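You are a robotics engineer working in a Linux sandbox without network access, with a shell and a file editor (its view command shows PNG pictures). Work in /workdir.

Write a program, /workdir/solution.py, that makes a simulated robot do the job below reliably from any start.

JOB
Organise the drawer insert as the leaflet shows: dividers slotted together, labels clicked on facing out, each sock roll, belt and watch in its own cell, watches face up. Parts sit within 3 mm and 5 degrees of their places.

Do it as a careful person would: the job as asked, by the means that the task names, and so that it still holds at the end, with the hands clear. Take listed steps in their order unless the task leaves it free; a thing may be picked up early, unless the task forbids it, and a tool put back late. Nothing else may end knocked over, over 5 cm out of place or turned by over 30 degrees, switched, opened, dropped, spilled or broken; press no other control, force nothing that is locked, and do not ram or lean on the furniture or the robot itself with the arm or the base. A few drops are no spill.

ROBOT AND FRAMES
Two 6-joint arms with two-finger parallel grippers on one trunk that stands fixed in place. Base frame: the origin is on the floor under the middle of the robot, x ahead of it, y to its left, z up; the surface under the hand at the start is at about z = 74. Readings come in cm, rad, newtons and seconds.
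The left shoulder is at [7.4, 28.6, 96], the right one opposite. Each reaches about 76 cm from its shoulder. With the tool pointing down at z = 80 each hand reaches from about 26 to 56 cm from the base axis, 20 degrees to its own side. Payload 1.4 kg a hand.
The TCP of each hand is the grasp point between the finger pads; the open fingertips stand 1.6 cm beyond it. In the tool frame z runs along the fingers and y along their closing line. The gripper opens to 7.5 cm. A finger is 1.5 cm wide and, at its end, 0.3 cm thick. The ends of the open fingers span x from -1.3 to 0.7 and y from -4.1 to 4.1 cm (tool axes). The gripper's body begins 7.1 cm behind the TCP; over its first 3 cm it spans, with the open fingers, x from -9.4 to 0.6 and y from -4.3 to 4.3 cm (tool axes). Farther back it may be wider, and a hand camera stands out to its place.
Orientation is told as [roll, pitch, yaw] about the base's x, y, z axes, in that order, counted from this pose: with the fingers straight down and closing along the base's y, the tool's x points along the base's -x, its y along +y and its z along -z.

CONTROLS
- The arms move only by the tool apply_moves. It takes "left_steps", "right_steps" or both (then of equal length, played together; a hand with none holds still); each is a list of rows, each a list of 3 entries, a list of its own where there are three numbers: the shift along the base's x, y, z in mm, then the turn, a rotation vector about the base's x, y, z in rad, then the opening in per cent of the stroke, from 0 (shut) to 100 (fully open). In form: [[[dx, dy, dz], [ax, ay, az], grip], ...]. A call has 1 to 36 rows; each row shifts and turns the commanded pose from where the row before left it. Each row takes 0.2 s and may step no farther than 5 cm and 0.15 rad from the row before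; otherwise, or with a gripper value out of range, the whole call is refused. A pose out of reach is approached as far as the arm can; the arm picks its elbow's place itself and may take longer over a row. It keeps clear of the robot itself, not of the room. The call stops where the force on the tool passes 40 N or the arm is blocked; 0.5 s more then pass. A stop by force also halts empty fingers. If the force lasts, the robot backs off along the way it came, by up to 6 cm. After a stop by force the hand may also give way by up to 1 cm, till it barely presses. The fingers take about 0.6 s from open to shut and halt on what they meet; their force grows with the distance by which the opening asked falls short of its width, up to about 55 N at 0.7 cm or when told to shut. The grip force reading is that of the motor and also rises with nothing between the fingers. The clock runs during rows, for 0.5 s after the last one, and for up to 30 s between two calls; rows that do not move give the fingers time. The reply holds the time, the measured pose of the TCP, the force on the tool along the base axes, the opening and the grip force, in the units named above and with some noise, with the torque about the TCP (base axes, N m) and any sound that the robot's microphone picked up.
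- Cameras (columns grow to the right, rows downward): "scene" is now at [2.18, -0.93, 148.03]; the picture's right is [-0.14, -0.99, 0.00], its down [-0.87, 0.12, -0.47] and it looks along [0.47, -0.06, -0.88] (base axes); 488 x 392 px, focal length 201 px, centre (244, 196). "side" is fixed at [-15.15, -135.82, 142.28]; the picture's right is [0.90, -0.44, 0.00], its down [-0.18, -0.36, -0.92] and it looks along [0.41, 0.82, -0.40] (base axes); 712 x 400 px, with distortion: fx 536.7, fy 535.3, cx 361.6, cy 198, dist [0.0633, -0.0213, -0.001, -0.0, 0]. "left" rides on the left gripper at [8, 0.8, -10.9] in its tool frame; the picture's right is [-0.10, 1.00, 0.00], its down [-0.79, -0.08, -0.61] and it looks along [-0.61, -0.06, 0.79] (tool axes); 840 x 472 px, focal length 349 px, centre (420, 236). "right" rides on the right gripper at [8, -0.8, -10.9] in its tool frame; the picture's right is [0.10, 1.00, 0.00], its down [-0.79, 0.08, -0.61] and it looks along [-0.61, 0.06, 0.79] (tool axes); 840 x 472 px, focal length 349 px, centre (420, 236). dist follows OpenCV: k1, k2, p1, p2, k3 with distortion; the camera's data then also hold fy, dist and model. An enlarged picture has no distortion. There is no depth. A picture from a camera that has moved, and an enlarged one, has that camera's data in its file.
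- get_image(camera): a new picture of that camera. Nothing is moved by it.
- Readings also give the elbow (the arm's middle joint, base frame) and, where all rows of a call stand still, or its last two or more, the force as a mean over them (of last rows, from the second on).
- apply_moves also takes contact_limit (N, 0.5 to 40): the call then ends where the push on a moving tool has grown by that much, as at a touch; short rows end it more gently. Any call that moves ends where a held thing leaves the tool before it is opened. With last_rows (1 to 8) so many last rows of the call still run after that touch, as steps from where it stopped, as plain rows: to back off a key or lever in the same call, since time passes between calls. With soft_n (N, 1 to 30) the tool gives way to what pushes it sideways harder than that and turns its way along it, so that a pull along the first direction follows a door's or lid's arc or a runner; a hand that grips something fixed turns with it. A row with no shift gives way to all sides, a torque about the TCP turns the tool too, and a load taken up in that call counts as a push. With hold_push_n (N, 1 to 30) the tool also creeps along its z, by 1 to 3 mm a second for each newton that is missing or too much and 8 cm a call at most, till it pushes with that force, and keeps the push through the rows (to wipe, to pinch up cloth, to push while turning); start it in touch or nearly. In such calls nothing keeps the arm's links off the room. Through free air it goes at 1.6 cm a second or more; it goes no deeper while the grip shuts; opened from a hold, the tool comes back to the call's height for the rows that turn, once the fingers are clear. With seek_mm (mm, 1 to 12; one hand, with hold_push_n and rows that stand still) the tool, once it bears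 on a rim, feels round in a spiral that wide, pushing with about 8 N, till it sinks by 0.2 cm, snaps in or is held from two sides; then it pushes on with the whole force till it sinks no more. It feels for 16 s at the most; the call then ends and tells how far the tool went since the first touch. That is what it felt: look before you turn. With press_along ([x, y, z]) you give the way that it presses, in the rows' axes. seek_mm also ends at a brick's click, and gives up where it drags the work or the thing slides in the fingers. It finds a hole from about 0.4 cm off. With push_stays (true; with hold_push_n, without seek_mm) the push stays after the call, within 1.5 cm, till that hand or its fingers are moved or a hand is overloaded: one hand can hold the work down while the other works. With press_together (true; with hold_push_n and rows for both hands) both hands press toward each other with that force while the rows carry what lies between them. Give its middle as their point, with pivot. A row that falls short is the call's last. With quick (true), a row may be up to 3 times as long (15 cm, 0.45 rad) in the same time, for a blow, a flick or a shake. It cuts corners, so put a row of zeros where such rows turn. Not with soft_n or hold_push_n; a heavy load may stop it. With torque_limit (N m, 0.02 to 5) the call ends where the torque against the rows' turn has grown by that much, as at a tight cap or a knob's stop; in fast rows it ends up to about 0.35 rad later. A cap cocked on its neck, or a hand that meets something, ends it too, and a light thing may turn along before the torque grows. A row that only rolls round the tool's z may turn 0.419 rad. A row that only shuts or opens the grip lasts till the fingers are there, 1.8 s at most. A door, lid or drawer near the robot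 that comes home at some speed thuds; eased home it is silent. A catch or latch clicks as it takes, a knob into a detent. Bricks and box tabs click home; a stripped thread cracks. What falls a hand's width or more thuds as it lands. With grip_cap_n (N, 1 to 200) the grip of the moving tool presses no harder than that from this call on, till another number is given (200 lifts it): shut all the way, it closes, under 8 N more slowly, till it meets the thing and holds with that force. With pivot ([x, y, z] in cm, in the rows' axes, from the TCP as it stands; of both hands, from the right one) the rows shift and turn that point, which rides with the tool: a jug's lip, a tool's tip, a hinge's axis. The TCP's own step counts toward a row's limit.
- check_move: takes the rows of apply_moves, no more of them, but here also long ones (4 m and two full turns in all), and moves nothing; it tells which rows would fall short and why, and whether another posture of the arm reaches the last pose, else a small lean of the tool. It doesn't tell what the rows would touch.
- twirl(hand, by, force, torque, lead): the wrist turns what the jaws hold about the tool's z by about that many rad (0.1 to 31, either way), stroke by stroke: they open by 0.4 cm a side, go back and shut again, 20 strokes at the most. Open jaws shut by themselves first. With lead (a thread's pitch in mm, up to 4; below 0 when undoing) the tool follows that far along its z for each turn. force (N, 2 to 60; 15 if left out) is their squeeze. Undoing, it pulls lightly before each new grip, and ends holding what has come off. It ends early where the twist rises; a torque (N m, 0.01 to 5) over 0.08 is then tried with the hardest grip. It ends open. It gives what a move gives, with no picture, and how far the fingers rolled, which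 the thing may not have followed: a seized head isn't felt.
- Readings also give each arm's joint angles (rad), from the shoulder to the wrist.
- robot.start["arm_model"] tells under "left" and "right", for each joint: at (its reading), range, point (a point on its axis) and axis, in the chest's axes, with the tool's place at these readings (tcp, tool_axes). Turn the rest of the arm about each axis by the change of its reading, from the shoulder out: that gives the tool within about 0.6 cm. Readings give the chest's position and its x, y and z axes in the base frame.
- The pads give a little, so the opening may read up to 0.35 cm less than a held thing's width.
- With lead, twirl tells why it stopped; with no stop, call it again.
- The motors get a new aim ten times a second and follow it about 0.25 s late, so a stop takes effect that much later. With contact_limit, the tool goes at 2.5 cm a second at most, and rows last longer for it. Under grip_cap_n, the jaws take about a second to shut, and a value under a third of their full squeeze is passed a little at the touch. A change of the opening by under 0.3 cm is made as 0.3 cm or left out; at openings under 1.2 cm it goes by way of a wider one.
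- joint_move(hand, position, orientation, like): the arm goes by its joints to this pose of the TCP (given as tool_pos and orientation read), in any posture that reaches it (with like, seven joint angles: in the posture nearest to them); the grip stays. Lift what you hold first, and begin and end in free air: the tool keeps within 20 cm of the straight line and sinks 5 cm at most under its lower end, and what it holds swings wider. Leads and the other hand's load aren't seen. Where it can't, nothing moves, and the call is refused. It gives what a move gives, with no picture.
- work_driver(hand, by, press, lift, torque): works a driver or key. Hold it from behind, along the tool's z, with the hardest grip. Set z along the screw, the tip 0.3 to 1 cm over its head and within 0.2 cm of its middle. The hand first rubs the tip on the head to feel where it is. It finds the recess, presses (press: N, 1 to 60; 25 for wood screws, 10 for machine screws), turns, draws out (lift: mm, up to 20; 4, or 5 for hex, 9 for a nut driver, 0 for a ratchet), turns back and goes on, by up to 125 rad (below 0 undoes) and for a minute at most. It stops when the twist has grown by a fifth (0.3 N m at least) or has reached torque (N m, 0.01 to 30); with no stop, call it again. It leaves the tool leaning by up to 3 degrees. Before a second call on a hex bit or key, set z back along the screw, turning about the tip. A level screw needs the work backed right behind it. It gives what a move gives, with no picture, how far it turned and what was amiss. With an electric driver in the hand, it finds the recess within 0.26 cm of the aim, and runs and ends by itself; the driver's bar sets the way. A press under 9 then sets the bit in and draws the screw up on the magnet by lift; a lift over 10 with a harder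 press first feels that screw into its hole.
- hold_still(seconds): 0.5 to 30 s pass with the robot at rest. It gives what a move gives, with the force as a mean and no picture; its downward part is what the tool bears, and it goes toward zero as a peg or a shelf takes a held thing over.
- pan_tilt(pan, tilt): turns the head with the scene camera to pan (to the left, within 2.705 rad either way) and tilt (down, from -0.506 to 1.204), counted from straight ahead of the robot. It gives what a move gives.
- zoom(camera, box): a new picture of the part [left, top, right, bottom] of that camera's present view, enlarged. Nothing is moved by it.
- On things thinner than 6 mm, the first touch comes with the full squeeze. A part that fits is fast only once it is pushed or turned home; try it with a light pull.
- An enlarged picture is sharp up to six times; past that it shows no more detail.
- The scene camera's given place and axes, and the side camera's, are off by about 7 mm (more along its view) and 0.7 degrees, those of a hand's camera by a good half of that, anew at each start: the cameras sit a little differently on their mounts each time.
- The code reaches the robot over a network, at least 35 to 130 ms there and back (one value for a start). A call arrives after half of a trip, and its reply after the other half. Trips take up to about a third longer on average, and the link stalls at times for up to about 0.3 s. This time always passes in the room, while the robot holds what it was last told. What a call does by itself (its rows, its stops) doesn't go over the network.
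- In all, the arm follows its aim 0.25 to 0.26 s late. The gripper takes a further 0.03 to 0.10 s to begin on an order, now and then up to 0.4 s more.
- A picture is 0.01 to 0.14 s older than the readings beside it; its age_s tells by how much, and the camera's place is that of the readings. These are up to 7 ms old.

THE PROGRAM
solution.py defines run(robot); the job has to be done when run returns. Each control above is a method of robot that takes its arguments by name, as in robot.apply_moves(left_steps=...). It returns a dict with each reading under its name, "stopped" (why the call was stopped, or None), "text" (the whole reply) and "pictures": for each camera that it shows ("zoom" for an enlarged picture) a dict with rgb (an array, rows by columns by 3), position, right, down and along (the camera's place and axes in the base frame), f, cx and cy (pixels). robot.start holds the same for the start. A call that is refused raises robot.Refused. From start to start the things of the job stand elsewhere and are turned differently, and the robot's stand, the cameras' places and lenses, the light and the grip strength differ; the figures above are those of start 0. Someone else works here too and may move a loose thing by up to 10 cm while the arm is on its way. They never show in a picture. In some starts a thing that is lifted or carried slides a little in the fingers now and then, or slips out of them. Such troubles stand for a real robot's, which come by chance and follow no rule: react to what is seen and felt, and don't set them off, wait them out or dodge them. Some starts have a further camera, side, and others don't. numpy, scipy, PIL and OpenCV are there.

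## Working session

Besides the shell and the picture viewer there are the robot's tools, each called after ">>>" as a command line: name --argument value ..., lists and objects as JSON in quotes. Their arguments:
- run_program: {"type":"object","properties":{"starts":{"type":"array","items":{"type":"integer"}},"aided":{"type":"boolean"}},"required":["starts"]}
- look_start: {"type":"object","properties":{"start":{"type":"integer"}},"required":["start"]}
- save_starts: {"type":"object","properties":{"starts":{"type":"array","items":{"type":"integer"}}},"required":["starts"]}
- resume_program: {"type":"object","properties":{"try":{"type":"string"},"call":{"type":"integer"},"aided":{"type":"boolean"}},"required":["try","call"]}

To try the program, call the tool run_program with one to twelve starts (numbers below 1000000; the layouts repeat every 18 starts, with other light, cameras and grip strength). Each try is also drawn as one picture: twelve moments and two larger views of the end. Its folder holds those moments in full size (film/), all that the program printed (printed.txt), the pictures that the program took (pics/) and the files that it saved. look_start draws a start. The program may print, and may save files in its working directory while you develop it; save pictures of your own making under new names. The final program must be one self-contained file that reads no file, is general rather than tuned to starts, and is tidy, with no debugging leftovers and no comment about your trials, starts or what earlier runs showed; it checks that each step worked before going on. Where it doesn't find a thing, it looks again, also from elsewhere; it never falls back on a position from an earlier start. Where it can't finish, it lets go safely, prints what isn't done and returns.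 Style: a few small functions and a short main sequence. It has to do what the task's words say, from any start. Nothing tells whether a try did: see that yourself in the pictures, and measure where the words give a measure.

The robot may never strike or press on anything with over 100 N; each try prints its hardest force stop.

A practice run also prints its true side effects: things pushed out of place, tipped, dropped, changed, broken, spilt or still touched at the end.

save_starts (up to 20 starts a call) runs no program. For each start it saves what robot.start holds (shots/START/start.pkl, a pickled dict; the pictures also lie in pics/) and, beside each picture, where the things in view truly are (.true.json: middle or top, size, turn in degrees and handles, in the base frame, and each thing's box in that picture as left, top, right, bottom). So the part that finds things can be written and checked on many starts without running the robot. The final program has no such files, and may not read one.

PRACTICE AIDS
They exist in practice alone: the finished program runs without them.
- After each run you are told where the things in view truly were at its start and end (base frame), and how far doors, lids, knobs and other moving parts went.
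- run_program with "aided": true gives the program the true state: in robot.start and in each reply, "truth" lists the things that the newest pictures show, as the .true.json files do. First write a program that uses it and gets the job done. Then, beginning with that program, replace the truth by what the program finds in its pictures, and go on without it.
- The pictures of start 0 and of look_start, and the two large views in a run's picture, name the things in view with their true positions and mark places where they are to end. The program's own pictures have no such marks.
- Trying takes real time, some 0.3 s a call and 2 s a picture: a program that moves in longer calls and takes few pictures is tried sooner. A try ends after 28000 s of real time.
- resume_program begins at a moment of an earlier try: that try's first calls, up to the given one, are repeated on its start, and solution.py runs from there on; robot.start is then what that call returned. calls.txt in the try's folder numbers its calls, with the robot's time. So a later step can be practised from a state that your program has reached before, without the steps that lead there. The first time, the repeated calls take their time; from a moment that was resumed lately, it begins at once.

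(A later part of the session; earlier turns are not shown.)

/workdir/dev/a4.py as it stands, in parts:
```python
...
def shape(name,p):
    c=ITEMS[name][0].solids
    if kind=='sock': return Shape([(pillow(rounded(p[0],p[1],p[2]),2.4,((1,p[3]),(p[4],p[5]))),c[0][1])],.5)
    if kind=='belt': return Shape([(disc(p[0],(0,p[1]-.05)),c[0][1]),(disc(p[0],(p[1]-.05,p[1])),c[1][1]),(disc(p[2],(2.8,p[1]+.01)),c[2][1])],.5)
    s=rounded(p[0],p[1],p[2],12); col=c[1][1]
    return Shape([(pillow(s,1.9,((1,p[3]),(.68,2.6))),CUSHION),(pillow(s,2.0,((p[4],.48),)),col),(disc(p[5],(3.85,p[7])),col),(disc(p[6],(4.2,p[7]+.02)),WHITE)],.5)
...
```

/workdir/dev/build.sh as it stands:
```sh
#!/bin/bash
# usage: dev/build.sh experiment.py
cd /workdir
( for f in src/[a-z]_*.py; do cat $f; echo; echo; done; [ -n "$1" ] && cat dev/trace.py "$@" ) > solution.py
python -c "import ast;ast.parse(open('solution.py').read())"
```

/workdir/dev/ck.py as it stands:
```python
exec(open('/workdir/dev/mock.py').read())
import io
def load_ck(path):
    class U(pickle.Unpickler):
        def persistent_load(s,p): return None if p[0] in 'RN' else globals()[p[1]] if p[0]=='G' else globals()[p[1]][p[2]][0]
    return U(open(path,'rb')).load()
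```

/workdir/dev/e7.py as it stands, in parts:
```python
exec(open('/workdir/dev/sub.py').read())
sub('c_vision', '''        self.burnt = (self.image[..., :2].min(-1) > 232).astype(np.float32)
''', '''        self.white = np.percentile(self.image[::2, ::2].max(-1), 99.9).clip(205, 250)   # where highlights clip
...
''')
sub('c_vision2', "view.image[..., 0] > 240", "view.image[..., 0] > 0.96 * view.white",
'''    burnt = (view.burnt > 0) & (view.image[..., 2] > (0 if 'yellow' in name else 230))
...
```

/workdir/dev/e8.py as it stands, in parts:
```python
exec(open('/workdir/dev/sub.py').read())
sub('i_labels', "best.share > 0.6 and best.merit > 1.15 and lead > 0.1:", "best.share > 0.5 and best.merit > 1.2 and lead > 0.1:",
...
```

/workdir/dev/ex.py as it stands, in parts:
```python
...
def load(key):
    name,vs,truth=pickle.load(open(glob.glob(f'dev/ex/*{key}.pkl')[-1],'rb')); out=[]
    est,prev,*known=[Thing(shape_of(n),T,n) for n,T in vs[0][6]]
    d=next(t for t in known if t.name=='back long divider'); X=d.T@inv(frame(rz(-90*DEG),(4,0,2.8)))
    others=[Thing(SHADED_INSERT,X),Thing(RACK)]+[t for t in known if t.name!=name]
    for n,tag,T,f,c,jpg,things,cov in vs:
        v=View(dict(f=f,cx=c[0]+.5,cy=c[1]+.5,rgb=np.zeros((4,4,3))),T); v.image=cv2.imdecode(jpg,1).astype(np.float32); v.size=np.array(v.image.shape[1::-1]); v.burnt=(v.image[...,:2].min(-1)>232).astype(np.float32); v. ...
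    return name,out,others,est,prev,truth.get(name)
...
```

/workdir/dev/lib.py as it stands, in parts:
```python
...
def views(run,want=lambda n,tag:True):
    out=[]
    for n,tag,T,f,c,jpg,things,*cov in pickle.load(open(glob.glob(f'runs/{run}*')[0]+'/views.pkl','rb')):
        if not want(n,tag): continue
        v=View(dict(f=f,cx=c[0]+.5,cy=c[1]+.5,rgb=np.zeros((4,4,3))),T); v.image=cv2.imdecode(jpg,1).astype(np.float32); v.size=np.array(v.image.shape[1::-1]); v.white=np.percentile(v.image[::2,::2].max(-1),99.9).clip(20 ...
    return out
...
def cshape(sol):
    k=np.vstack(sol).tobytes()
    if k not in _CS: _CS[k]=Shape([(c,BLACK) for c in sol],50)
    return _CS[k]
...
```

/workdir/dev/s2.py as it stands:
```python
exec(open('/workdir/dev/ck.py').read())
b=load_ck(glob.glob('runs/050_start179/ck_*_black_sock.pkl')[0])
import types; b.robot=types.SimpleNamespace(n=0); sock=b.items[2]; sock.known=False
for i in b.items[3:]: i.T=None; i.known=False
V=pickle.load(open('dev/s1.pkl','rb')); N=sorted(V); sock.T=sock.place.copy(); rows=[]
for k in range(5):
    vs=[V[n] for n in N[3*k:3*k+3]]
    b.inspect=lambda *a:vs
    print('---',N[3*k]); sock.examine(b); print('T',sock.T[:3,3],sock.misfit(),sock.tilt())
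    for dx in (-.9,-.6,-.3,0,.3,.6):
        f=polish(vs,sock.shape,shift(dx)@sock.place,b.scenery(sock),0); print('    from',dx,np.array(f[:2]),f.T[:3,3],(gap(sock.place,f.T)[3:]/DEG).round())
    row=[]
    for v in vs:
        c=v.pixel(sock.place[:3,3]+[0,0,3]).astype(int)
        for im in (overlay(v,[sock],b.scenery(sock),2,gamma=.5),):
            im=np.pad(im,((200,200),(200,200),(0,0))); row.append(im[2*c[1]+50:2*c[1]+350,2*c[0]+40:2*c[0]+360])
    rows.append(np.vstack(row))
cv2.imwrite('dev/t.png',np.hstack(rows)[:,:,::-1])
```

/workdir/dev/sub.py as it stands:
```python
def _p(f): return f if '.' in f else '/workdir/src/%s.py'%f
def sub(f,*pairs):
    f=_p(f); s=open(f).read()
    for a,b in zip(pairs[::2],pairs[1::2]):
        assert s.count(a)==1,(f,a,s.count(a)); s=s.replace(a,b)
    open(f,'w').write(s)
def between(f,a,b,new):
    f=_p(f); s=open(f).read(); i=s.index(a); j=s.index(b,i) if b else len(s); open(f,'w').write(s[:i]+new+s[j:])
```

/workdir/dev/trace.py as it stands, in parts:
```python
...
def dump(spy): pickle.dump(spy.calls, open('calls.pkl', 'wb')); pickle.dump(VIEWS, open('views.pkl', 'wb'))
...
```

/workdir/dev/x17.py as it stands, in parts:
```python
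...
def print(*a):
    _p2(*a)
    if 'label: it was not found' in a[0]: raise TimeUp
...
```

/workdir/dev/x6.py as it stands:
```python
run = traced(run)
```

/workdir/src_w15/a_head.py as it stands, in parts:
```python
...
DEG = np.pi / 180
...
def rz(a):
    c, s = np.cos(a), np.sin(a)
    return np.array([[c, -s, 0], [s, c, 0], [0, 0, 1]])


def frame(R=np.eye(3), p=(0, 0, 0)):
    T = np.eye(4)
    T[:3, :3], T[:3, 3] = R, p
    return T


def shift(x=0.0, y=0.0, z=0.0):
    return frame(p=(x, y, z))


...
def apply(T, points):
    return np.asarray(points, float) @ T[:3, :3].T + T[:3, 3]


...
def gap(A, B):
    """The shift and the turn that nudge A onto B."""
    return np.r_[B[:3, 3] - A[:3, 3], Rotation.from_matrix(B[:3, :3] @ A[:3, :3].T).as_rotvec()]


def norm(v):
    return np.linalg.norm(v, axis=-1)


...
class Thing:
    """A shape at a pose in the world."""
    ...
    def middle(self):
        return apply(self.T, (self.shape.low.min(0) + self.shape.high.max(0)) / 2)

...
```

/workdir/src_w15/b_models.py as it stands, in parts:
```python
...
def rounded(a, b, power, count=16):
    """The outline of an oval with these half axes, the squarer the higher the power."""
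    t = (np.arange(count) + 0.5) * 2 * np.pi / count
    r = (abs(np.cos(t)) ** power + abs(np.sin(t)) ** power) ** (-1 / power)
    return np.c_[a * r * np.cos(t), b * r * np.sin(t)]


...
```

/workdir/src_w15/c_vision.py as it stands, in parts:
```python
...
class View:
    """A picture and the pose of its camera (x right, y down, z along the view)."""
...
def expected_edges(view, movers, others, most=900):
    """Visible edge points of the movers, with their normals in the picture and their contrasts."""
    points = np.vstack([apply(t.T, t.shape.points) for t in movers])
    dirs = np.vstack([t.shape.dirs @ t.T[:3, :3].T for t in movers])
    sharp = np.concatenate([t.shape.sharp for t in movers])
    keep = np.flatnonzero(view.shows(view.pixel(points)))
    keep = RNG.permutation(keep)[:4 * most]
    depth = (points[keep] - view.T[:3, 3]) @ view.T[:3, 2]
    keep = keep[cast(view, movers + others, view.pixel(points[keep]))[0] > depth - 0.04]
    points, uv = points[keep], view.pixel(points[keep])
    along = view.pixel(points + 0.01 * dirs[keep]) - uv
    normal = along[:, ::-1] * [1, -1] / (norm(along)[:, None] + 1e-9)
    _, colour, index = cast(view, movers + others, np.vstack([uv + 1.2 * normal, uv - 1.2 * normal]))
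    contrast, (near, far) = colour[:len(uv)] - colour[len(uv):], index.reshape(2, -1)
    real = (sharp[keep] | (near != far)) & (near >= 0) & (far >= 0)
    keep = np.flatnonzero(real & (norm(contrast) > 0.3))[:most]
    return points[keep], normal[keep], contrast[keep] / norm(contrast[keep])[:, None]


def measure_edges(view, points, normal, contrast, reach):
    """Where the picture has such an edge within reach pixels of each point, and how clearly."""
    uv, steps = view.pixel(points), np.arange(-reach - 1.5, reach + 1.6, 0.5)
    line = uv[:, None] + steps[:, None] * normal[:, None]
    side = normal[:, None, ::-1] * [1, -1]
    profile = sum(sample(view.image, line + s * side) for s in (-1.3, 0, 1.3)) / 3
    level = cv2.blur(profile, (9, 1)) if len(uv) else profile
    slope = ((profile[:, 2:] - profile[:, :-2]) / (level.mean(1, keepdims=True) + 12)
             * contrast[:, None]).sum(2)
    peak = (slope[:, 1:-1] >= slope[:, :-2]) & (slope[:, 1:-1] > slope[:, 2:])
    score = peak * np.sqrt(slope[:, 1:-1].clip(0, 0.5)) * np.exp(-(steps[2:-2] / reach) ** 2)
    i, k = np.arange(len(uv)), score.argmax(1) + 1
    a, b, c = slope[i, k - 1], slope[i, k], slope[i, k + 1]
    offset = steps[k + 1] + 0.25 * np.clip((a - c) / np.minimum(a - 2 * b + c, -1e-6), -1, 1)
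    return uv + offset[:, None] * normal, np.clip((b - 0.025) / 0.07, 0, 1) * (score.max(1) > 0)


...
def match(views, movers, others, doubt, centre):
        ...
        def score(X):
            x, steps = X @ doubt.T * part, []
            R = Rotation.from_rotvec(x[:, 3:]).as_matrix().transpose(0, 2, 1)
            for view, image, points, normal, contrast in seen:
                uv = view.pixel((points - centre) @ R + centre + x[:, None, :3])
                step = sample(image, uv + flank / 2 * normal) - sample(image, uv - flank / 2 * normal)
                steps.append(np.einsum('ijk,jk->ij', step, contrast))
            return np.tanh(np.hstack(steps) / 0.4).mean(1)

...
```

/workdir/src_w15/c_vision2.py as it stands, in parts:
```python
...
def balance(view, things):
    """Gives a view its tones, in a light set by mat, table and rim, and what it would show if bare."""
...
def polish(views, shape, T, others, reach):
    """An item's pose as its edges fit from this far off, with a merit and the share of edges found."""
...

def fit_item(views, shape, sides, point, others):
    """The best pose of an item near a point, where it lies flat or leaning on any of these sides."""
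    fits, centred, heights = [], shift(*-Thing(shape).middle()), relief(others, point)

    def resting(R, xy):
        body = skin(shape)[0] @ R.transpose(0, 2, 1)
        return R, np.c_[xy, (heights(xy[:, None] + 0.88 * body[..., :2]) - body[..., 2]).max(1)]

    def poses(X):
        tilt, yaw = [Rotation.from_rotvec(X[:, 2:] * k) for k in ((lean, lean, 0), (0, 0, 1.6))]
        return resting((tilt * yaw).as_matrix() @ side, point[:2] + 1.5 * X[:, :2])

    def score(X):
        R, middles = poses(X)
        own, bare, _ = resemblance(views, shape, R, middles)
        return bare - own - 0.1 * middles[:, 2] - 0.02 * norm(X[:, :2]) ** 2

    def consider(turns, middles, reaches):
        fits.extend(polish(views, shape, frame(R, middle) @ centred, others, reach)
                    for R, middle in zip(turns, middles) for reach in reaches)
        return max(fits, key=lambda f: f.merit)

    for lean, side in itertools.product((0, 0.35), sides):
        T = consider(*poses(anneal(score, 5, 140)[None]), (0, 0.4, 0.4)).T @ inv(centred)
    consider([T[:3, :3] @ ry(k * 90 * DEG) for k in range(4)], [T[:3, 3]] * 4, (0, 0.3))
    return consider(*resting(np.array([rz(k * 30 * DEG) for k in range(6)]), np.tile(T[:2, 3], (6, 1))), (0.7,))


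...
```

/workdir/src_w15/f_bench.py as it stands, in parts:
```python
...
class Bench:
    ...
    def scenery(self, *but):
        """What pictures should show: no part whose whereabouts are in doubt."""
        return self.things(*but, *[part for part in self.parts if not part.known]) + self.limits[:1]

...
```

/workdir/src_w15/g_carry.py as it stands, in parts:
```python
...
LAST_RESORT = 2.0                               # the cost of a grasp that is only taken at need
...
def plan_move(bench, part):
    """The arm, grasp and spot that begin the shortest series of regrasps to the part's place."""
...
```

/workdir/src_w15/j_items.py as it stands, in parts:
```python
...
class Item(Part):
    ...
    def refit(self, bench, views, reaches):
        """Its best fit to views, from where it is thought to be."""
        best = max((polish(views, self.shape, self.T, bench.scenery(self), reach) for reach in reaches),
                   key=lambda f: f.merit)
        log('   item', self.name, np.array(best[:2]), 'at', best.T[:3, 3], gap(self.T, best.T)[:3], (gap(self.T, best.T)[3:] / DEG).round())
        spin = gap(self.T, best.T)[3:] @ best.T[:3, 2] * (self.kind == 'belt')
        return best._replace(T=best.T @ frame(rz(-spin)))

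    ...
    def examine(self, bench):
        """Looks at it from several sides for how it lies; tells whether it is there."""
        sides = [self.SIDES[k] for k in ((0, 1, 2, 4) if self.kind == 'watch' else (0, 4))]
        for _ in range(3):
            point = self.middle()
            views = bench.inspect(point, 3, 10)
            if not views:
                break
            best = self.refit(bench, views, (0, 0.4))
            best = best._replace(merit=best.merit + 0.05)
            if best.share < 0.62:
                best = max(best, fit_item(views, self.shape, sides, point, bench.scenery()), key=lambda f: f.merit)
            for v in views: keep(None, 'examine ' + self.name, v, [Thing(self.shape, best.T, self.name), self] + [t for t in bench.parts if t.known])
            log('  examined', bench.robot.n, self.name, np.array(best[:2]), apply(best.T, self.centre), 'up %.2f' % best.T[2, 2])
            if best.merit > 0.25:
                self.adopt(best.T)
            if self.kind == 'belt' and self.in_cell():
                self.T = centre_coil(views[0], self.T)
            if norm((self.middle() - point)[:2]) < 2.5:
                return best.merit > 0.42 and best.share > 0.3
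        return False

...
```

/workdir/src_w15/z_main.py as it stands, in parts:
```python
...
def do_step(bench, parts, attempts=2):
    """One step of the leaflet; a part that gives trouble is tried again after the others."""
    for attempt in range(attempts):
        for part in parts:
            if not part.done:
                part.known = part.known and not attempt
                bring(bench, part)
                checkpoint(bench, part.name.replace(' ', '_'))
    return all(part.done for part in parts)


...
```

```bash
cd /workdir && python - <<'E'
exec(open('dev/sub.py').read())
sub('c_vision','''    keep = np.flatnonzero(real & (norm(contrast) > 0.3))[:most]
    return points[keep], normal[keep], contrast[keep] / norm(contrast[keep])[:, None]
''','''    shades = np.exp(colour.mean(1)).reshape(2, -1) - 12
    dim = (near != far) & ((shades > 1) & (shades < 60)).all(0) & (max(movers[0].shape.solids[0][1]) < 40)
    keep = np.flatnonzero(real & (dim | (norm(contrast) > 0.3)))[:most]
    return points[keep], normal[keep], (contrast * (~dim / (norm(contrast) + 1e-9))[:, None])[keep]


def strength(change, contrast):
    """How much of a contrast changes of colour show; a black thing in shade has none, and shows either way."""
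    return np.where(contrast.any(-1), (change * contrast).sum(-1), abs(change.sum(-1)) / 1.7)
''','''    slope = ((profile[:, 2:] - profile[:, :-2]) / (level.mean(1, keepdims=True) + 12)
             * contrast[:, None]).sum(2)
''','''    slope = strength((profile[:, 2:] - profile[:, :-2]) / (level.mean(1, keepdims=True) + 12), contrast[:, None])
''','''np.einsum('ijk,jk->ij', step, contrast)''','strength(step, contrast)')
E
cat > dev/s4.py <<'E'
exec(open('/workdir/dev/ck.py').read())
import types
if sys.argv[1]=='old': exec(open('src_w15/c_vision.py').read())
def log(*a): pass
def mk(r):
    n,tag,T,f,c,jpg,things,cov=r
    v=View(dict(f=f,cx=c[0]+.5,cy=c[1]+.5,rgb=np.zeros((4,4,3))),T); v.image=cv2.imdecode(jpg,1).astype(np.float32); v.size=np.array(v.image.shape[1::-1]); v.white=np.percentile(v.image[::2,::2].max(-1),99.9).clip(205,250); v.burnt=(v.image[...,:2].min(-1)>.93*v.white).astype(np.float32); v.cover=[Thing(cshape(sol),U) for U,sol in cov]; return v
def cases(want):
  for d,ck,name,n,g in pickle.load(open('dev/s3.pkl','rb')):
    if name!=want: continue
    b=load_ck(ck); b.robot=types.SimpleNamespace(n=0); it=[i for i in b.items if i.name==name][0]; it.known=False
    yield d,n,b,it,[b.balance(mk(r)) for r in g],g[0][6][0][1]
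if __name__=='__main__' and len(sys.argv)>2:
  res={}
  for d,n,b,it,vs,T in cases(sys.argv[2]):
    R=[]
    for o in ((0,0),(.5,0),(-.5,0),(0,.4),(0,-.4)):
        it.T=shift(*o)@it.place; f=it.refit(b,vs,(0,.4)); R.append([*(apply(f.T,it.centre)-it.place[:3,3])[:2],f.share,f.merit,gap(it.place,f.T)[5]/DEG])
    res[d[5:],n]=np.array(R)
  pickle.dump(res,open(f'dev/s4_{sys.argv[1]}_{sys.argv[2][6:]}.pkl','wb'))
E
export OMP_NUM_THREADS=1; (timeout 560 python dev/s4.py old 'black sock' & timeout 560 python dev/s4.py new 'black sock'; wait)
cat > dev/s5.py <<'E'
import pickle,sys,numpy as np
np.set_printoptions(precision=2,suppress=True,linewidth=170)
A,B=[pickle.load(open(f'dev/s4_{k}_{sys.argv[1]}.pkl','rb')) for k in ('old',(sys.argv+['new'])[2])]
S=[]
for k in A:
    row=[]
    for R in A[k],B[k]:
        b=R[R[:,3].argmax()]; row+=[*b[[0,1,4,2]],np.linalg.norm(R[:,:2]-b[:2],axis=1).max()]
    S.append(row); d=np.hypot(row[0]-row[5],row[1]-row[6])
    if d>.1 or row[9]>.15: print(k,np.array(row[:5]),np.array(row[5:]))
S=np.array(S); print(len(S),S.mean(0),S.std(0),(S[:,[4,9]]>.15).sum(0),S.min(0)[[3,8]],sep='\n')
E
python dev/s5.py sock
```

```text
('041_start134', 923) [ 0.08 -0.32 -1.46  0.61  0.77] [-0.03 -0.35  0.12  0.79  0.63]
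('041_start134', 941) [-0.13 -0.21 -1.85  0.6   1.77] [ 0.07 -0.04  0.26  0.71  0.96]
('041_start137', 819) [-0.09 -0.06  0.57  0.62  0.49] [ 0.03 -0.04 -0.06  0.78  0.41]
('042_start145', 655) [-0.11  0.06 -2.91  0.7   0.56] [-0.1   0.06 -0.3   0.85  0.31]
('042_start147', 616) [-0.14  0.07 -0.6   0.63  0.57] [-0.12  0.02  0.14  0.75  0.44]
('042_start153', 651) [-0.05 -0.03 -0.46  0.79  0.46] [ 0.06  0.02 -0.25  0.89  0.27]
('042_start154', 648) [-0.17  0.03  0.05  0.77  0.44] [-0.07  0.01  0.18  0.88  0.27]
('043_start145', 663) [-0.17 -0.19 -0.29  0.62  0.32] [-0.07 -0.16 -0.64  0.8   0.16]
('050_start168', 663) [-0.08 -0.2  -2.73  0.59  0.29] [ 0.02 -0.16 -0.57  0.78  0.  ]
('050_start168', 1052) [-0.12 -0.29 -1.65  0.64  0.27] [ 0.02 -0.16 -0.86  0.77  0.02]
('050_start169', 775) [-0.18  0.19  0.39  0.7   0.72] [-0.05  0.12 -0.17  0.8   0.61]
('050_start169', 797) [-0.06 -0.03  0.88  0.6   0.49] [ 0.06 -0.02 -0.28  0.83  0.37]
('050_start169', 1224) [-0.09  0.06  0.58  0.72  0.57] [ 0.06 -0.01 -0.41  0.81  0.34]
('050_start170', 772) [ 0.22 -0.17  3.77  0.7   1.  ] [0.17 0.   0.54 0.7  0.54]
('050_start173', 764) [ 0.14  0.02 -0.33  0.68  1.42] [ 0.25  0.07 -0.93  0.81  0.71]
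('050_start174', 1204) [-0.01 -0.17 -1.5   0.64  0.07] [-0.11 -0.14  0.39  0.78  0.02]
('050_start175', 586) [0.19 0.05 0.44 0.73 0.8 ] [ 0.29  0.02 -0.51  0.78  0.43]
('050_start175', 1029) [0.16 0.08 0.82 0.7  0.9 ] [ 0.28  0.   -0.17  0.8   0.04]
('050_start177', 780) [-0.04 -0.11 -2.31  0.57  0.52] [ 0.06 -0.08 -0.12  0.78  0.02]
('050_start178', 676) [ 0.17 -0.12 -1.22  0.75  0.24] [ 0.1  -0.11  0.06  0.8   0.19]
('051_start180', 687) [-0.07 -0.06  0.55  0.59  1.65] [ 0.05 -0.01  0.71  0.84  0.  ]
('051_start180', 1118) [-0.06 -0.04  1.35  0.64  1.59] [ 0.05 -0.01  0.66  0.81  0.01]
('051_start181', 708) [-0.   -0.03  0.59  0.59  0.5 ] [ 0.16 -0.17 -0.31  0.7   0.14]
('051_start181', 732) [-0.01 -0.2  -4.15  0.56  1.33] [ 0.16 -0.12 -0.44  0.79  0.01]
('051_start182', 678) [ 0.1  -0.08  0.52  0.67  0.58] [ 0.03 -0.2  -0.2   0.77  0.16]
('051_start183', 591) [-0.12 -0.04 -2.64  0.47  1.31] [ 0.03 -0.01  0.53  0.74  0.11]
('051_start186', 719) [ 0.   -0.04  0.28  0.53  0.5 ] [ 0.12 -0.   -0.13  0.85  0.25]
('051_start187', 877) [0.04 0.07 0.39 0.65 0.45] [0.08 0.06 0.83 0.85 0.35]
('051_start192', 816) [ 0.09 -0.06  0.49  0.65  0.47] [ 0.11 -0.04  0.42  0.8   0.49]
60
[-0.03 -0.04 -0.56  0.67  0.58  0.02 -0.03 -0.07  0.81  0.15]
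[0.12 0.12 1.47 0.08 0.43 0.12 0.1  0.52 0.05 0.22]
[51 19]
[0.47 0.7 ]
```

```bash
cd /workdir && python - <<'E'
import pickle,numpy as np
np.set_printoptions(precision=2,suppress=True,linewidth=170)
B=pickle.load(open('dev/s4_new_sock.pkl','rb'))
for k,R in B.items():
    b=R[R[:,3].argmax()]
    for i,r in enumerate(R):
        if np.linalg.norm(r[:2]-b[:2])>.12: print(k,i,r,b[:3])
E
timeout 500 python dev/s2.py
```

```text
('041_start134', 923) 1 [ 0.51 -0.17  0.46  0.51 -0.25] [-0.03 -0.35  0.79]
('041_start134', 923) 2 [-0.16 -0.44  0.66  0.71 -1.45] [-0.03 -0.35  0.79]
('041_start134', 923) 3 [-0.02  0.29  0.54  0.58 -0.14] [-0.03 -0.35  0.79]
('041_start134', 941) 2 [ 0.12  0.92  0.57  0.62 -0.56] [ 0.07 -0.04  0.71]
('041_start134', 941) 3 [ 0.1   0.19  0.64  0.67 -0.53] [ 0.07 -0.04  0.71]
('041_start134', 941) 4 [ 0.08 -0.16  0.64  0.66  0.13] [ 0.07 -0.04  0.71]
('041_start137', 819) 1 [ 0.44 -0.06  0.51  0.58 -1.51] [ 0.03 -0.04  0.78]
('041_start137', 819) 2 [-0.38 -0.07  0.48  0.54  0.62] [ 0.03 -0.04  0.78]
('041_start137', 819) 3 [-0.    0.25  0.56  0.64  0.7 ] [ 0.03 -0.04  0.78]
('041_start137', 819) 4 [ 0.01 -0.32  0.63  0.69  0.22] [ 0.03 -0.04  0.78]
('042_start145', 655) 4 [-0.11 -0.25  0.6   0.67  0.01] [-0.1   0.06  0.85]
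('042_start147', 616) 1 [-0.45 -0.27  0.56  0.62  5.65] [-0.12  0.02  0.75]
('042_start147', 616) 2 [-0.41 -0.09  0.52  0.6   2.59] [-0.12  0.02  0.75]
('042_start147', 616) 4 [-0.14 -0.31  0.63  0.71 -1.39] [-0.12  0.02  0.75]
('042_start153', 651) 4 [ 0.04 -0.25  0.67  0.71 -0.39] [0.06 0.02 0.89]
('042_start154', 648) 2 [-0.31 -0.1   0.55  0.64  2.6 ] [-0.07  0.01  0.88]
('043_start145', 663) 1 [-0.08 -0.29  0.61  0.69 -0.9 ] [-0.07 -0.16  0.8 ]
('043_start145', 663) 2 [-0.1  -0.31  0.62  0.7  -1.6 ] [-0.07 -0.16  0.8 ]
('043_start145', 663) 3 [-0.08 -0.28  0.61  0.69 -1.06] [-0.07 -0.16  0.8 ]
('050_start169', 775) 1 [ 0.21 -0.17  0.56  0.62 -3.41] [-0.05  0.12  0.8 ]
('050_start169', 775) 2 [-0.12 -0.38  0.56  0.58 -3.32] [-0.05  0.12  0.8 ]
('050_start169', 775) 4 [-0.04 -0.49  0.62  0.65 -0.21] [-0.05  0.12  0.8 ]
('050_start169', 797) 2 [  0.34  -0.25   0.6    0.64 -15.61] [ 0.06 -0.02  0.83]
('050_start169', 1224) 2 [-0.04 -0.24  0.51  0.55 -3.52] [ 0.06 -0.01  0.81]
('050_start169', 1224) 4 [ 0.05 -0.35  0.63  0.68 -0.27] [ 0.06 -0.01  0.81]
('050_start170', 772) 2 [ -0.34  -0.2    0.47   0.51 -16.97] [0.17 0.   0.7 ]
('050_start170', 772) 3 [ 0.15 -0.16  0.67  0.73  0.46] [0.17 0.   0.7 ]
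('050_start170', 772) 4 [ 0.14 -0.18  0.69  0.75  0.31] [0.17 0.   0.7 ]
('050_start173', 764) 2 [ 0.95 -0.07  0.44  0.47 20.87] [0.25 0.07 0.81]
('050_start173', 764) 3 [ 0.23  0.25  0.69  0.78 -1.33] [0.25 0.07 0.81]
('050_start173', 764) 4 [ 0.24 -0.33  0.63  0.72 -2.08] [0.25 0.07 0.81]
('050_start175', 586) 2 [ -0.04  -0.25   0.49   0.53 -11.03] [0.29 0.02 0.78]
('050_start178', 676) 2 [ 0.17 -0.29  0.63  0.71  1.25] [ 0.1  -0.11  0.8 ]
('051_start181', 708) 2 [ 0.19 -0.3   0.61  0.65  0.31] [ 0.16 -0.17  0.7 ]
('051_start181', 708) 4 [ 0.19 -0.31  0.62  0.66  0.26] [ 0.16 -0.17  0.7 ]
('051_start182', 678) 2 [-0.02 -0.35  0.61  0.67 -2.18] [ 0.03 -0.2   0.77]
('051_start186', 719) 2 [ 0.02 -0.23  0.5   0.57 -2.88] [ 0.12 -0.    0.85]
('051_start187', 877) 2 [-0.27 -0.02  0.62  0.66  1.66] [0.08 0.06 0.85]
('051_start192', 816) 2 [-0.39 -0.07  0.46  0.47  0.2 ] [ 0.11 -0.04  0.8 ]
--- 802
T [-8.17 11.12  0.8 ] (np.float64(0.21048116459072105), np.float64(0.375393292543745)) 0.0
    from -0.9 [0.33 0.35] [-9.1  11.04  0.94] [-2. -1. -1.]
    from -0.6 [0.8  0.77] [-8.13 11.13  0.77] [ 0. -1.  0.]
    from -0.3 [0.78 0.74] [-8.19 11.12  0.77] [-0.  1.  0.]
    from 0 [0.78 0.74] [-8.19 11.12  0.77] [-0.  1.  0.]
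    from 0.3 [0.76 0.72] [-8.2  11.11  0.77] [-0.  1.  0.]
    from 0.6 [0.47 0.47] [-7.37 11.02  0.93] [-1.  0.  0.]
--- 825
T [-7.72 11.57  0.8 ] (np.float64(0.42419515543167924), np.float64(0.8684812128344085)) 0.0
    from -0.9 [0.38 0.44] [-9.1 11.1  1. ] [-1. -2.  0.]
    from -0.6 [0.23 0.26] [-8.63 11.16  0.96] [-0. -0. -1.]
    from -0.3 [0.32 0.34] [-8.23 11.09  1.15] [-1. -1.  0.]
    from 0 [0.78 0.73] [-7.84 11.58  0.82] [0. 3. 1.]
    from 0.3 [0.8  0.75] [-7.87 11.57  0.84] [0. 3. 1.]
    from 0.6 [0.79 0.74] [-7.87 11.57  0.85] [1. 3. 1.]
--- 850
T [-8.2  10.71  0.8 ] (np.float64(0.5725412603781035), np.float64(0.6925532438747449)) 0.0
    from -0.9 [0.41 0.43] [-9.11 11.19  0.97] [-1. -1.  0.]
    from -0.6 [0.49 0.45] [-8.39 11.04  1.08] [-3. -3. -1.]
    from -0.3 [0.5  0.46] [-8.2  11.18  0.76] [ 0. -0.  0.]
    from 0 [0.56 0.53] [-8.26 11.21  0.75] [ 0.  2. -0.]
    from 0.3 [0.43 0.39] [-7.85 11.21  0.74] [-0.  1. -2.]
    from 0.6 [0.43 0.42] [-7.33 11.24  0.79] [-0.  1. -4.]
--- 868
T [-9.4  11.03  0.8 ] (np.float64(1.4171063252658445), np.float64(4.962297041422434)) 0.0
    from -0.9 [0.49 0.47] [-9.18 11.16  0.74] [ 1.  2. -3.]
    from -0.6 [0.52 0.51] [-8.62 11.16  0.75] [ 1. -1.  2.]
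    from -0.3 [0.42 0.43] [-8.35 11.18  0.85] [ 1. -1.  3.]
    from 0 [0.44 0.47] [-8.04 11.24  0.85] [ 2. -1.  1.]
    from 0.3 [0.34 0.38] [-7.84 11.14  0.82] [0. 2. 2.]
    from 0.6 [0.29 0.36] [-7.34 11.14  0.84] [-0.  0. -1.]
--- 889
T [-8.81 11.24  0.8 ] (np.float64(0.8088150691359097), np.float64(4.784292207514776)) 0.0
    from -0.9 [0.79 0.77] [-8.78 11.24  0.77] [ 0. -0.  4.]
    from -0.6 [0.74 0.72] [-8.84 11.24  0.79] [0. 1. 4.]
    from -0.3 [0.56 0.54] [-8.67 11.2   0.76] [-1. -0. -0.]
    from 0 [0.52 0.52] [-8.02 11.24  0.78] [-1.  1. -0.]
    from 0.3 [0.51 0.51] [-7.86 11.17  0.83] [-1.  1. -1.]
    from 0.6 [0.38 0.42] [-7.4  11.17  0.81] [-1.  1.  2.]
```

```bash
cd /workdir && python - <<'E'
exec(open('dev/sub.py').read())
sub('c_vision2','''def fit_item(''','''def hone(views, shape, best, others):
    """Improves a fit from poses all round it, for some of its edges may have settled on other lines."""
    fits = [polish(views, shape, shift(*xy) @ best.T, others, 0) for xy in rounded(0.38, 0.38, 2, 6)]
    rival = max(fits, key=lambda f: f.merit)
    return hone(views, shape, rival, others) if rival.merit > best.merit + 0.02 else best


def fit_item(''')
sub('j_items','''            best = self.refit(bench, views, (0, 0.4))
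            best = best._replace''','''            best = hone(views, self.shape, self.refit(bench, views, (0, 0.4)), bench.scenery())
            best = best._replace''')
E
sed -i 's/f=it.refit(b,vs,(0,.4));/f=it.refit(b,vs,(0,.4)); f=hone(vs,it.shape,f,b.scenery()) if sys.argv[1]=="hone" else f;/' dev/s4.py
export OMP_NUM_THREADS=1; (time timeout 570 python dev/s4.py hone 'black sock' & timeout 500 python dev/s2.py | grep -v from; wait); python dev/s5.py sock hone | tail -32
```

```text
--- 802
T [-8.17 11.12  0.8 ] (np.float64(0.21790249781468043), np.float64(0.35247794757682555)) 0.0
--- 825
T [-7.73 11.57  0.8 ] (np.float64(0.4215434433153115), np.float64(0.8674784492378409)) 0.0
--- 850
T [-8.19 10.71  0.8 ] (np.float64(0.5762731262212739), np.float64(0.6528486064936756)) 0.0
--- 868
T [-9.36 11.03  0.8 ] (np.float64(1.3800276453139273), np.float64(5.021260002523429)) 0.0
--- 889
T [-8.81 11.25  0.8 ] (np.float64(0.8073416980284668), np.float64(4.922174507655951)) 0.0
('041_start134', 923) [ 0.08 -0.32 -1.46  0.61  0.77] [-0.03 -0.35  0.12  0.79  0.02]
('041_start134', 941) [-0.13 -0.21 -1.85  0.6   1.77] [ 0.09 -0.02  0.45  0.74  0.85]
('041_start137', 819) [-0.09 -0.06  0.57  0.62  0.49] [ 0.03 -0.04 -0.03  0.8   0.01]
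('042_start147', 616) [-0.14  0.07 -0.6   0.63  0.57] [-0.14  0.06 -0.23  0.75  0.54]
('042_start153', 651) [-0.05 -0.03 -0.46  0.79  0.46] [ 0.05  0.02 -0.17  0.9   0.01]
('042_start154', 648) [-0.17  0.03  0.05  0.77  0.44] [-0.06  0.    0.15  0.9   0.01]
('050_start168', 663) [-0.08 -0.2  -2.73  0.59  0.29] [ 0.02 -0.16 -0.57  0.78  0.  ]
('050_start168', 1052) [-0.12 -0.29 -1.65  0.64  0.27] [ 0.01 -0.15 -0.63  0.8   0.  ]
('050_start169', 775) [-0.18  0.19  0.39  0.7   0.72] [-0.06  0.12 -0.23  0.82  0.03]
('050_start169', 797) [-0.06 -0.03  0.88  0.6   0.49] [ 0.06 -0.01 -0.28  0.85  0.22]
('050_start169', 1224) [-0.09  0.06  0.58  0.72  0.57] [ 0.06 -0.03 -0.62  0.83  0.04]
('050_start170', 772) [ 0.22 -0.17  3.77  0.7   1.  ] [ 0.14 -0.19  0.43  0.75  0.47]
('050_start173', 764) [ 0.14  0.02 -0.33  0.68  1.42] [ 0.25  0.07 -0.93  0.81  0.01]
('050_start174', 1204) [-0.01 -0.17 -1.5   0.64  0.07] [-0.11 -0.14  0.43  0.78  0.01]
('050_start175', 1029) [0.16 0.08 0.82 0.7  0.9 ] [ 0.29  0.   -0.38  0.83  0.04]
('051_start180', 687) [-0.07 -0.06  0.55  0.59  1.65] [ 0.05 -0.01  0.67  0.84  0.  ]
('051_start180', 1118) [-0.06 -0.04  1.35  0.64  1.59] [ 0.05 -0.    0.54  0.81  0.01]
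('051_start181', 708) [-0.   -0.03  0.59  0.59  0.5 ] [ 0.16 -0.17  0.04  0.75  0.03]
('051_start181', 732) [-0.01 -0.2  -4.15  0.56  1.33] [ 0.16 -0.12 -0.7   0.78  0.01]
('051_start182', 678) [ 0.1  -0.08  0.52  0.67  0.58] [ 0.02 -0.2  -0.11  0.79  0.02]
('051_start182', 697) [ 0.11  0.18 -1.56  0.67  0.71] [0.22 0.2  0.23 0.84 0.02]
('051_start183', 591) [-0.12 -0.04 -2.64  0.47  1.31] [ 0.03 -0.    0.58  0.83  0.01]
('051_start186', 719) [ 0.   -0.04  0.28  0.53  0.5 ] [ 0.12 -0.   -0.13  0.85  0.03]
60
[-0.03 -0.04 -0.56  0.67  0.58  0.02 -0.04 -0.06  0.82  0.05]
[0.12 0.12 1.47 0.08 0.43 0.12 0.11 0.51 0.04 0.14]
[51  4]
[0.47 0.72]
real	8m34.086s
user	8m33.946s
sys	0m1.015s
```

```bash
cd /workdir && python - <<'E'
exec(open('dev/sub.py').read())
sub('z_main','part.known = part.known and not attempt','part.known, part.drags = part.known and not attempt, max(part.drags, 2)')
E
sed -i 's/for o in ((0,0),(.5,0),(-.5,0),(0,.4),(0,-.4))/for o in ((0,0),(.4,.3),(-.4,-.3))/' dev/s4.py
export OMP_NUM_THREADS=1; (timeout 570 python dev/s4.py hone 'black belt' & timeout 570 python dev/s4.py old 'black belt'; wait); python dev/s5.py belt hone | tail -22
```

```text
('041_start135', 820) [ 0.24  0.21 -0.    0.69  0.11] [0.24 0.08 0.   0.75 0.03]
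('041_start137', 985) [-0.2  -0.16  0.    0.69  0.01] [-0.34 -0.15 -2.11  0.72  0.11]
('042_start151', 870) [-0.13  0.09  0.01  0.58  0.06] [-0.02  0.04  0.    0.63  0.02]
('043_start105', 1005) [ 0.18  0.07 -0.    0.53  0.02] [ 0.45 -0.04 -0.    0.62  0.27]
('043_start145', 847) [-0.25 -0.03  0.    0.65  0.02] [-0.18 -0.16 -0.    0.64  0.1 ]
('050_start171', 815) [ 0.08 -0.1  -0.    0.65  0.03] [ 0.11 -0.03 -0.    0.69  0.16]
('050_start174', 1000) [-0.12 -0.02 -0.    0.69  0.14] [ 0.   -0.08 -0.    0.74  0.07]
('051_start180', 879) [-0.04  0.01 -0.    0.64  0.25] [ 0.02 -0.01 -0.    0.66  0.26]
('051_start181', 1079) [-0.   -0.16  0.    0.57  0.22] [ 0.06 -0.24 -0.    0.65  0.06]
('051_start181', 1114) [-0.03  0.12  0.    0.57  0.15] [0.11 0.08 0.   0.65 0.06]
('051_start184', 865) [-0.12 -0.14 -0.    0.67  0.19] [-0.27 -0.18 -0.    0.74  0.05]
('051_start195', 1055) [0.07 0.1  0.   0.6  0.16] [ 0.19  0.1  -0.    0.68  0.05]
('051_start196', 899) [ 0.17  0.16 -0.    0.54  0.04] [ 0.09  0.07 -0.    0.59  0.17]
59
[-0.04  0.03  0.    0.65  0.08 -0.03  0.01 -0.02  0.7   0.06]
[0.14 0.12 0.   0.05 0.09 0.15 0.12 0.91 0.05 0.05]
[8 4]
[0.53 0.59]
```

```bash
cd /workdir && cat > dev/s6.py <<'E'
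exec(open('/workdir/dev/s4.py').read())
for d in sorted(glob.glob('runs/05[01]_*')):
    raw=[r for r in pickle.load(open(d+'/views.pkl','rb')) if r[1]=='insert'][-1]
    b=load_ck(max(glob.glob(d+'/ck_*'),key=lambda f:int(f.split('/')[-1].split('_')[1]))); v=b.balance(mk(raw),*b.items); row=[]
    for it in b.items[2],b.items[6]:
        f=it.refit(b,[v],(0,.3)); row+=[f.share,norm(gap(it.T,f.T)[:3])]
    print(d[-3:],np.array(row))
E
export OMP_NUM_THREADS=1; (timeout 570 python dev/s6.py old > /tmp/a & timeout 570 python dev/s6.py new > /tmp/b; wait); paste /tmp/a /tmp/b
cat > dev/s7.py <<'E'
exec(open('/workdir/dev/ck.py').read())
def log(*a): pass
if sys.argv[1]=='high': Item.HOLDS['sock'][1][2][4.8]=LAST_RESORT
for d in ('runs/050_start179','runs/051_start180','runs/051_start185'):
    b=load_ck(max(glob.glob(d+'/ck_*'),key=lambda f:int(f.split('/')[-1].split('_')[1])))
    for it in b.items[:6]:
        s=''; T=it.T
        for x,y,a in ((0,0,6),(.15,.15,-8),(-.15,-.15,8),(0,.1,15),(-.8,0,5),(.3,-.4,5)):
            it.T=shift(x,y)@it.place@frame(rz(a*DEG)); it.failed=[]; b.focus=it.middle()
            arm,g,_=plan_move(b,it); s+=' -   ' if not arm else ' %s%.1f'%(arm.side[0],g.cost)
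        it.T=T; print(d[-3:],'%-11s'%it.name,s,flush=True)
E
(timeout 300 python dev/s7.py old > /tmp/a & timeout 300 python dev/s7.py high > /tmp/b; wait); paste /tmp/a /tmp/b
```

```text
168 [0.68 0.17 0.66 0.02]	168 [0.7  0.07 0.73 0.03]
169 [0.62 1.01 0.69 0.03]	169 [0.91 0.11 0.73 0.04]
170 [0.68 0.18 0.77 0.1 ]	170 [0.83 0.11 0.91 0.19]
171 [0.66 0.79 0.7  0.21]	171 [0.86 0.12 0.76 0.09]
172 [0.62 0.44 0.87 0.09]	172 [0.87 0.11 0.88 0.09]
173 [0.73 0.46 0.86 0.07]	173 [0.88 0.1  0.88 0.08]
174 [0.49 0.36 0.77 0.09]	174 [0.82 0.12 0.89 0.35]
175 [0.74 0.17 0.73 0.02]	175 [0.85 0.1  0.81 0.05]
176 [0.61 1.12 0.64 0.04]	176 [0.84 0.05 0.64 0.09]
177 [0.73 0.24 0.91 0.05]	177 [0.85 0.06 0.92 0.06]
178 [0.73 0.15 0.84 0.08]	178 [0.8  0.12 0.82 0.09]
179 [0.55 0.02 0.68 0.09]	179 [0.82 0.01 0.71 0.09]
180 [ 0.85  0.14 -0.2   0.  ]	180 [ 0.88  0.14 -0.2   0.  ]
181 [0.64 0.49 0.89 0.06]	181 [0.82 0.04 0.88 0.07]
182 [0.69 0.26 0.72 0.13]	182 [0.72 0.11 0.83 0.29]
183 [0.59 0.82 0.86 0.08]	183 [0.81 0.07 0.94 0.34]
184 [0.76 0.26 0.76 0.04]	184 [0.9  0.06 0.72 0.06]
185 [0.61 0.71 0.9  0.01]	185 [0.8  0.09 0.9  0.01]
186 [0.75 0.25 0.69 0.22]	186 [0.86 0.07 0.78 0.06]
187 [0.71 0.19 0.74 0.13]	187 [0.84 0.08 0.76 0.24]
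188 [0.78 0.2  0.78 0.12]	188 [0.79 0.09 0.88 0.25]
192 [0.56 0.36 0.77 0.09]	192 [0.78 0.05 0.86 0.37]
195 [0.74 0.25 0.64 0.08]	195 [0.79 0.11 0.8  0.58]
196 [0.67 0.22 0.68 0.03]	196 [0.69 0.03 0.71 0.05]
179 white sock   l0.0 -    l0.4 l0.4 -    l0.4	179 white sock   l0.0 -    l0.4 l0.4 l2.0 l0.4
179 grey sock    l0.0 l0.0 l0.0 l0.0 -    l0.0	179 grey sock    l0.0 l0.0 l0.0 l0.0 l2.0 l0.0
179 black sock   l0.4 r0.0 l0.4 l0.4 -    l0.0	179 black sock   l0.4 r0.0 l0.4 l0.4 l2.0 l0.0
179 pink sock    l0.4 r0.0 l0.4 l0.4 -    -   	179 pink sock    l0.4 r0.0 l0.4 l0.4 l2.0 -   
179 teal sock    l0.0 r0.0 r0.0 l0.0 -    l0.0	179 teal sock    l0.0 r0.0 r0.0 l0.0 l2.0 l0.0
179 red sock     l0.0 r0.0 r0.0 l0.0 -    l0.4	179 red sock     l0.0 r0.0 r0.0 l0.0 l2.0 l0.4
180 white sock   l0.0 l0.0 l0.0 l0.0 -    l0.4	180 white sock   l0.0 l0.0 l0.0 l0.0 l2.0 l0.4
180 grey sock    r0.0 l0.0 l0.0 r0.0 -    l0.0	180 grey sock    r0.0 l0.0 l0.0 r0.0 l2.0 l0.0
180 black sock   r0.4 r0.0 l0.4 l0.4 -    r0.0	180 black sock   r0.4 r0.0 l0.4 l0.4 l2.0 r0.0
180 pink sock    r0.4 r0.0 l0.0 l0.0 -    l0.4	180 pink sock    r0.4 r0.0 l0.0 l0.0 r2.0 l0.4
180 teal sock    l0.0 l0.0 l0.0 r0.0 -    r0.0	180 teal sock    l0.0 l0.0 l0.0 r0.0 r2.0 r0.0
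180 red sock     l0.0 r0.0 l0.4 l0.0 -    l0.4	180 red sock     l0.0 r0.0 l0.4 l0.0 l2.0 l0.4
185 white sock   l0.0 l0.0 l0.0 l0.0 -    l0.4	185 white sock   l0.0 l0.0 l0.0 l0.0 l2.0 l0.4
185 grey sock    l0.0 l0.0 l0.0 l0.0 -    l0.0	185 grey sock    l0.0 l0.0 l0.0 l0.0 l2.0 l0.0
185 black sock   l0.4 l0.0 l0.4 l0.4 -    l0.0	185 black sock   l0.4 l0.0 l0.4 l0.4 l2.0 l0.0
185 pink sock    l0.0 l0.0 l0.4 l0.0 -    l0.4	185 pink sock    l0.0 l0.0 l0.4 l0.0 l2.0 l0.4
185 teal sock    l0.0 l0.0 l0.0 l0.0 -    l0.0	185 teal sock    l0.0 l0.0 l0.0 l0.0 l2.0 l0.0
185 red sock     l0.0 l0.4 l0.4 l0.0 -    l0.4	185 red sock     l0.0 l0.4 l0.4 l0.0 l2.0 l0.4
```

```bash
cd /workdir && python - <<'E'
exec(open('dev/sub.py').read())
sub('c_vision','''    shades = np.exp(colour.mean(1)).reshape(2, -1) - 12
    dim = (near != far) & ((shades > 1) & (shades < 60)).all(0) & (max(movers[0].shape.solids[0][1]) < 40)
''','''    shades = np.exp(colour.mean(1)).reshape(2, -1) - 12
    black = all(max(paint) < 40 for t in movers for _, paint in t.shape.solids)
    dim = black & (near != far) & ((shades > 1) & (shades < 60)).all(0)
''','''"""How much of a contrast changes of colour show; a black thing in shade has none, and shows either way."""''',
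'''"""How much changes of colour show of a contrast; for black in shade none is given, and any counts."""''')
E
dev/build.sh dev/x6.py; cat dev/tr.sh
```

```text
#!/bin/bash
for d in /workdir/runs/$1_start*; do echo "== ${d##*start} moves $(grep -c ^MOVE $d/log.txt)"; grep -E "^(PRINT|NO PLAN|TIME|DROP)" $d/log.txt | grep -v "organised\|for practice" | sed -E 's/^PRINT //; s/ +/ /g; s/; the commanded.*//' | cut -c1-${2:-110}; done
```

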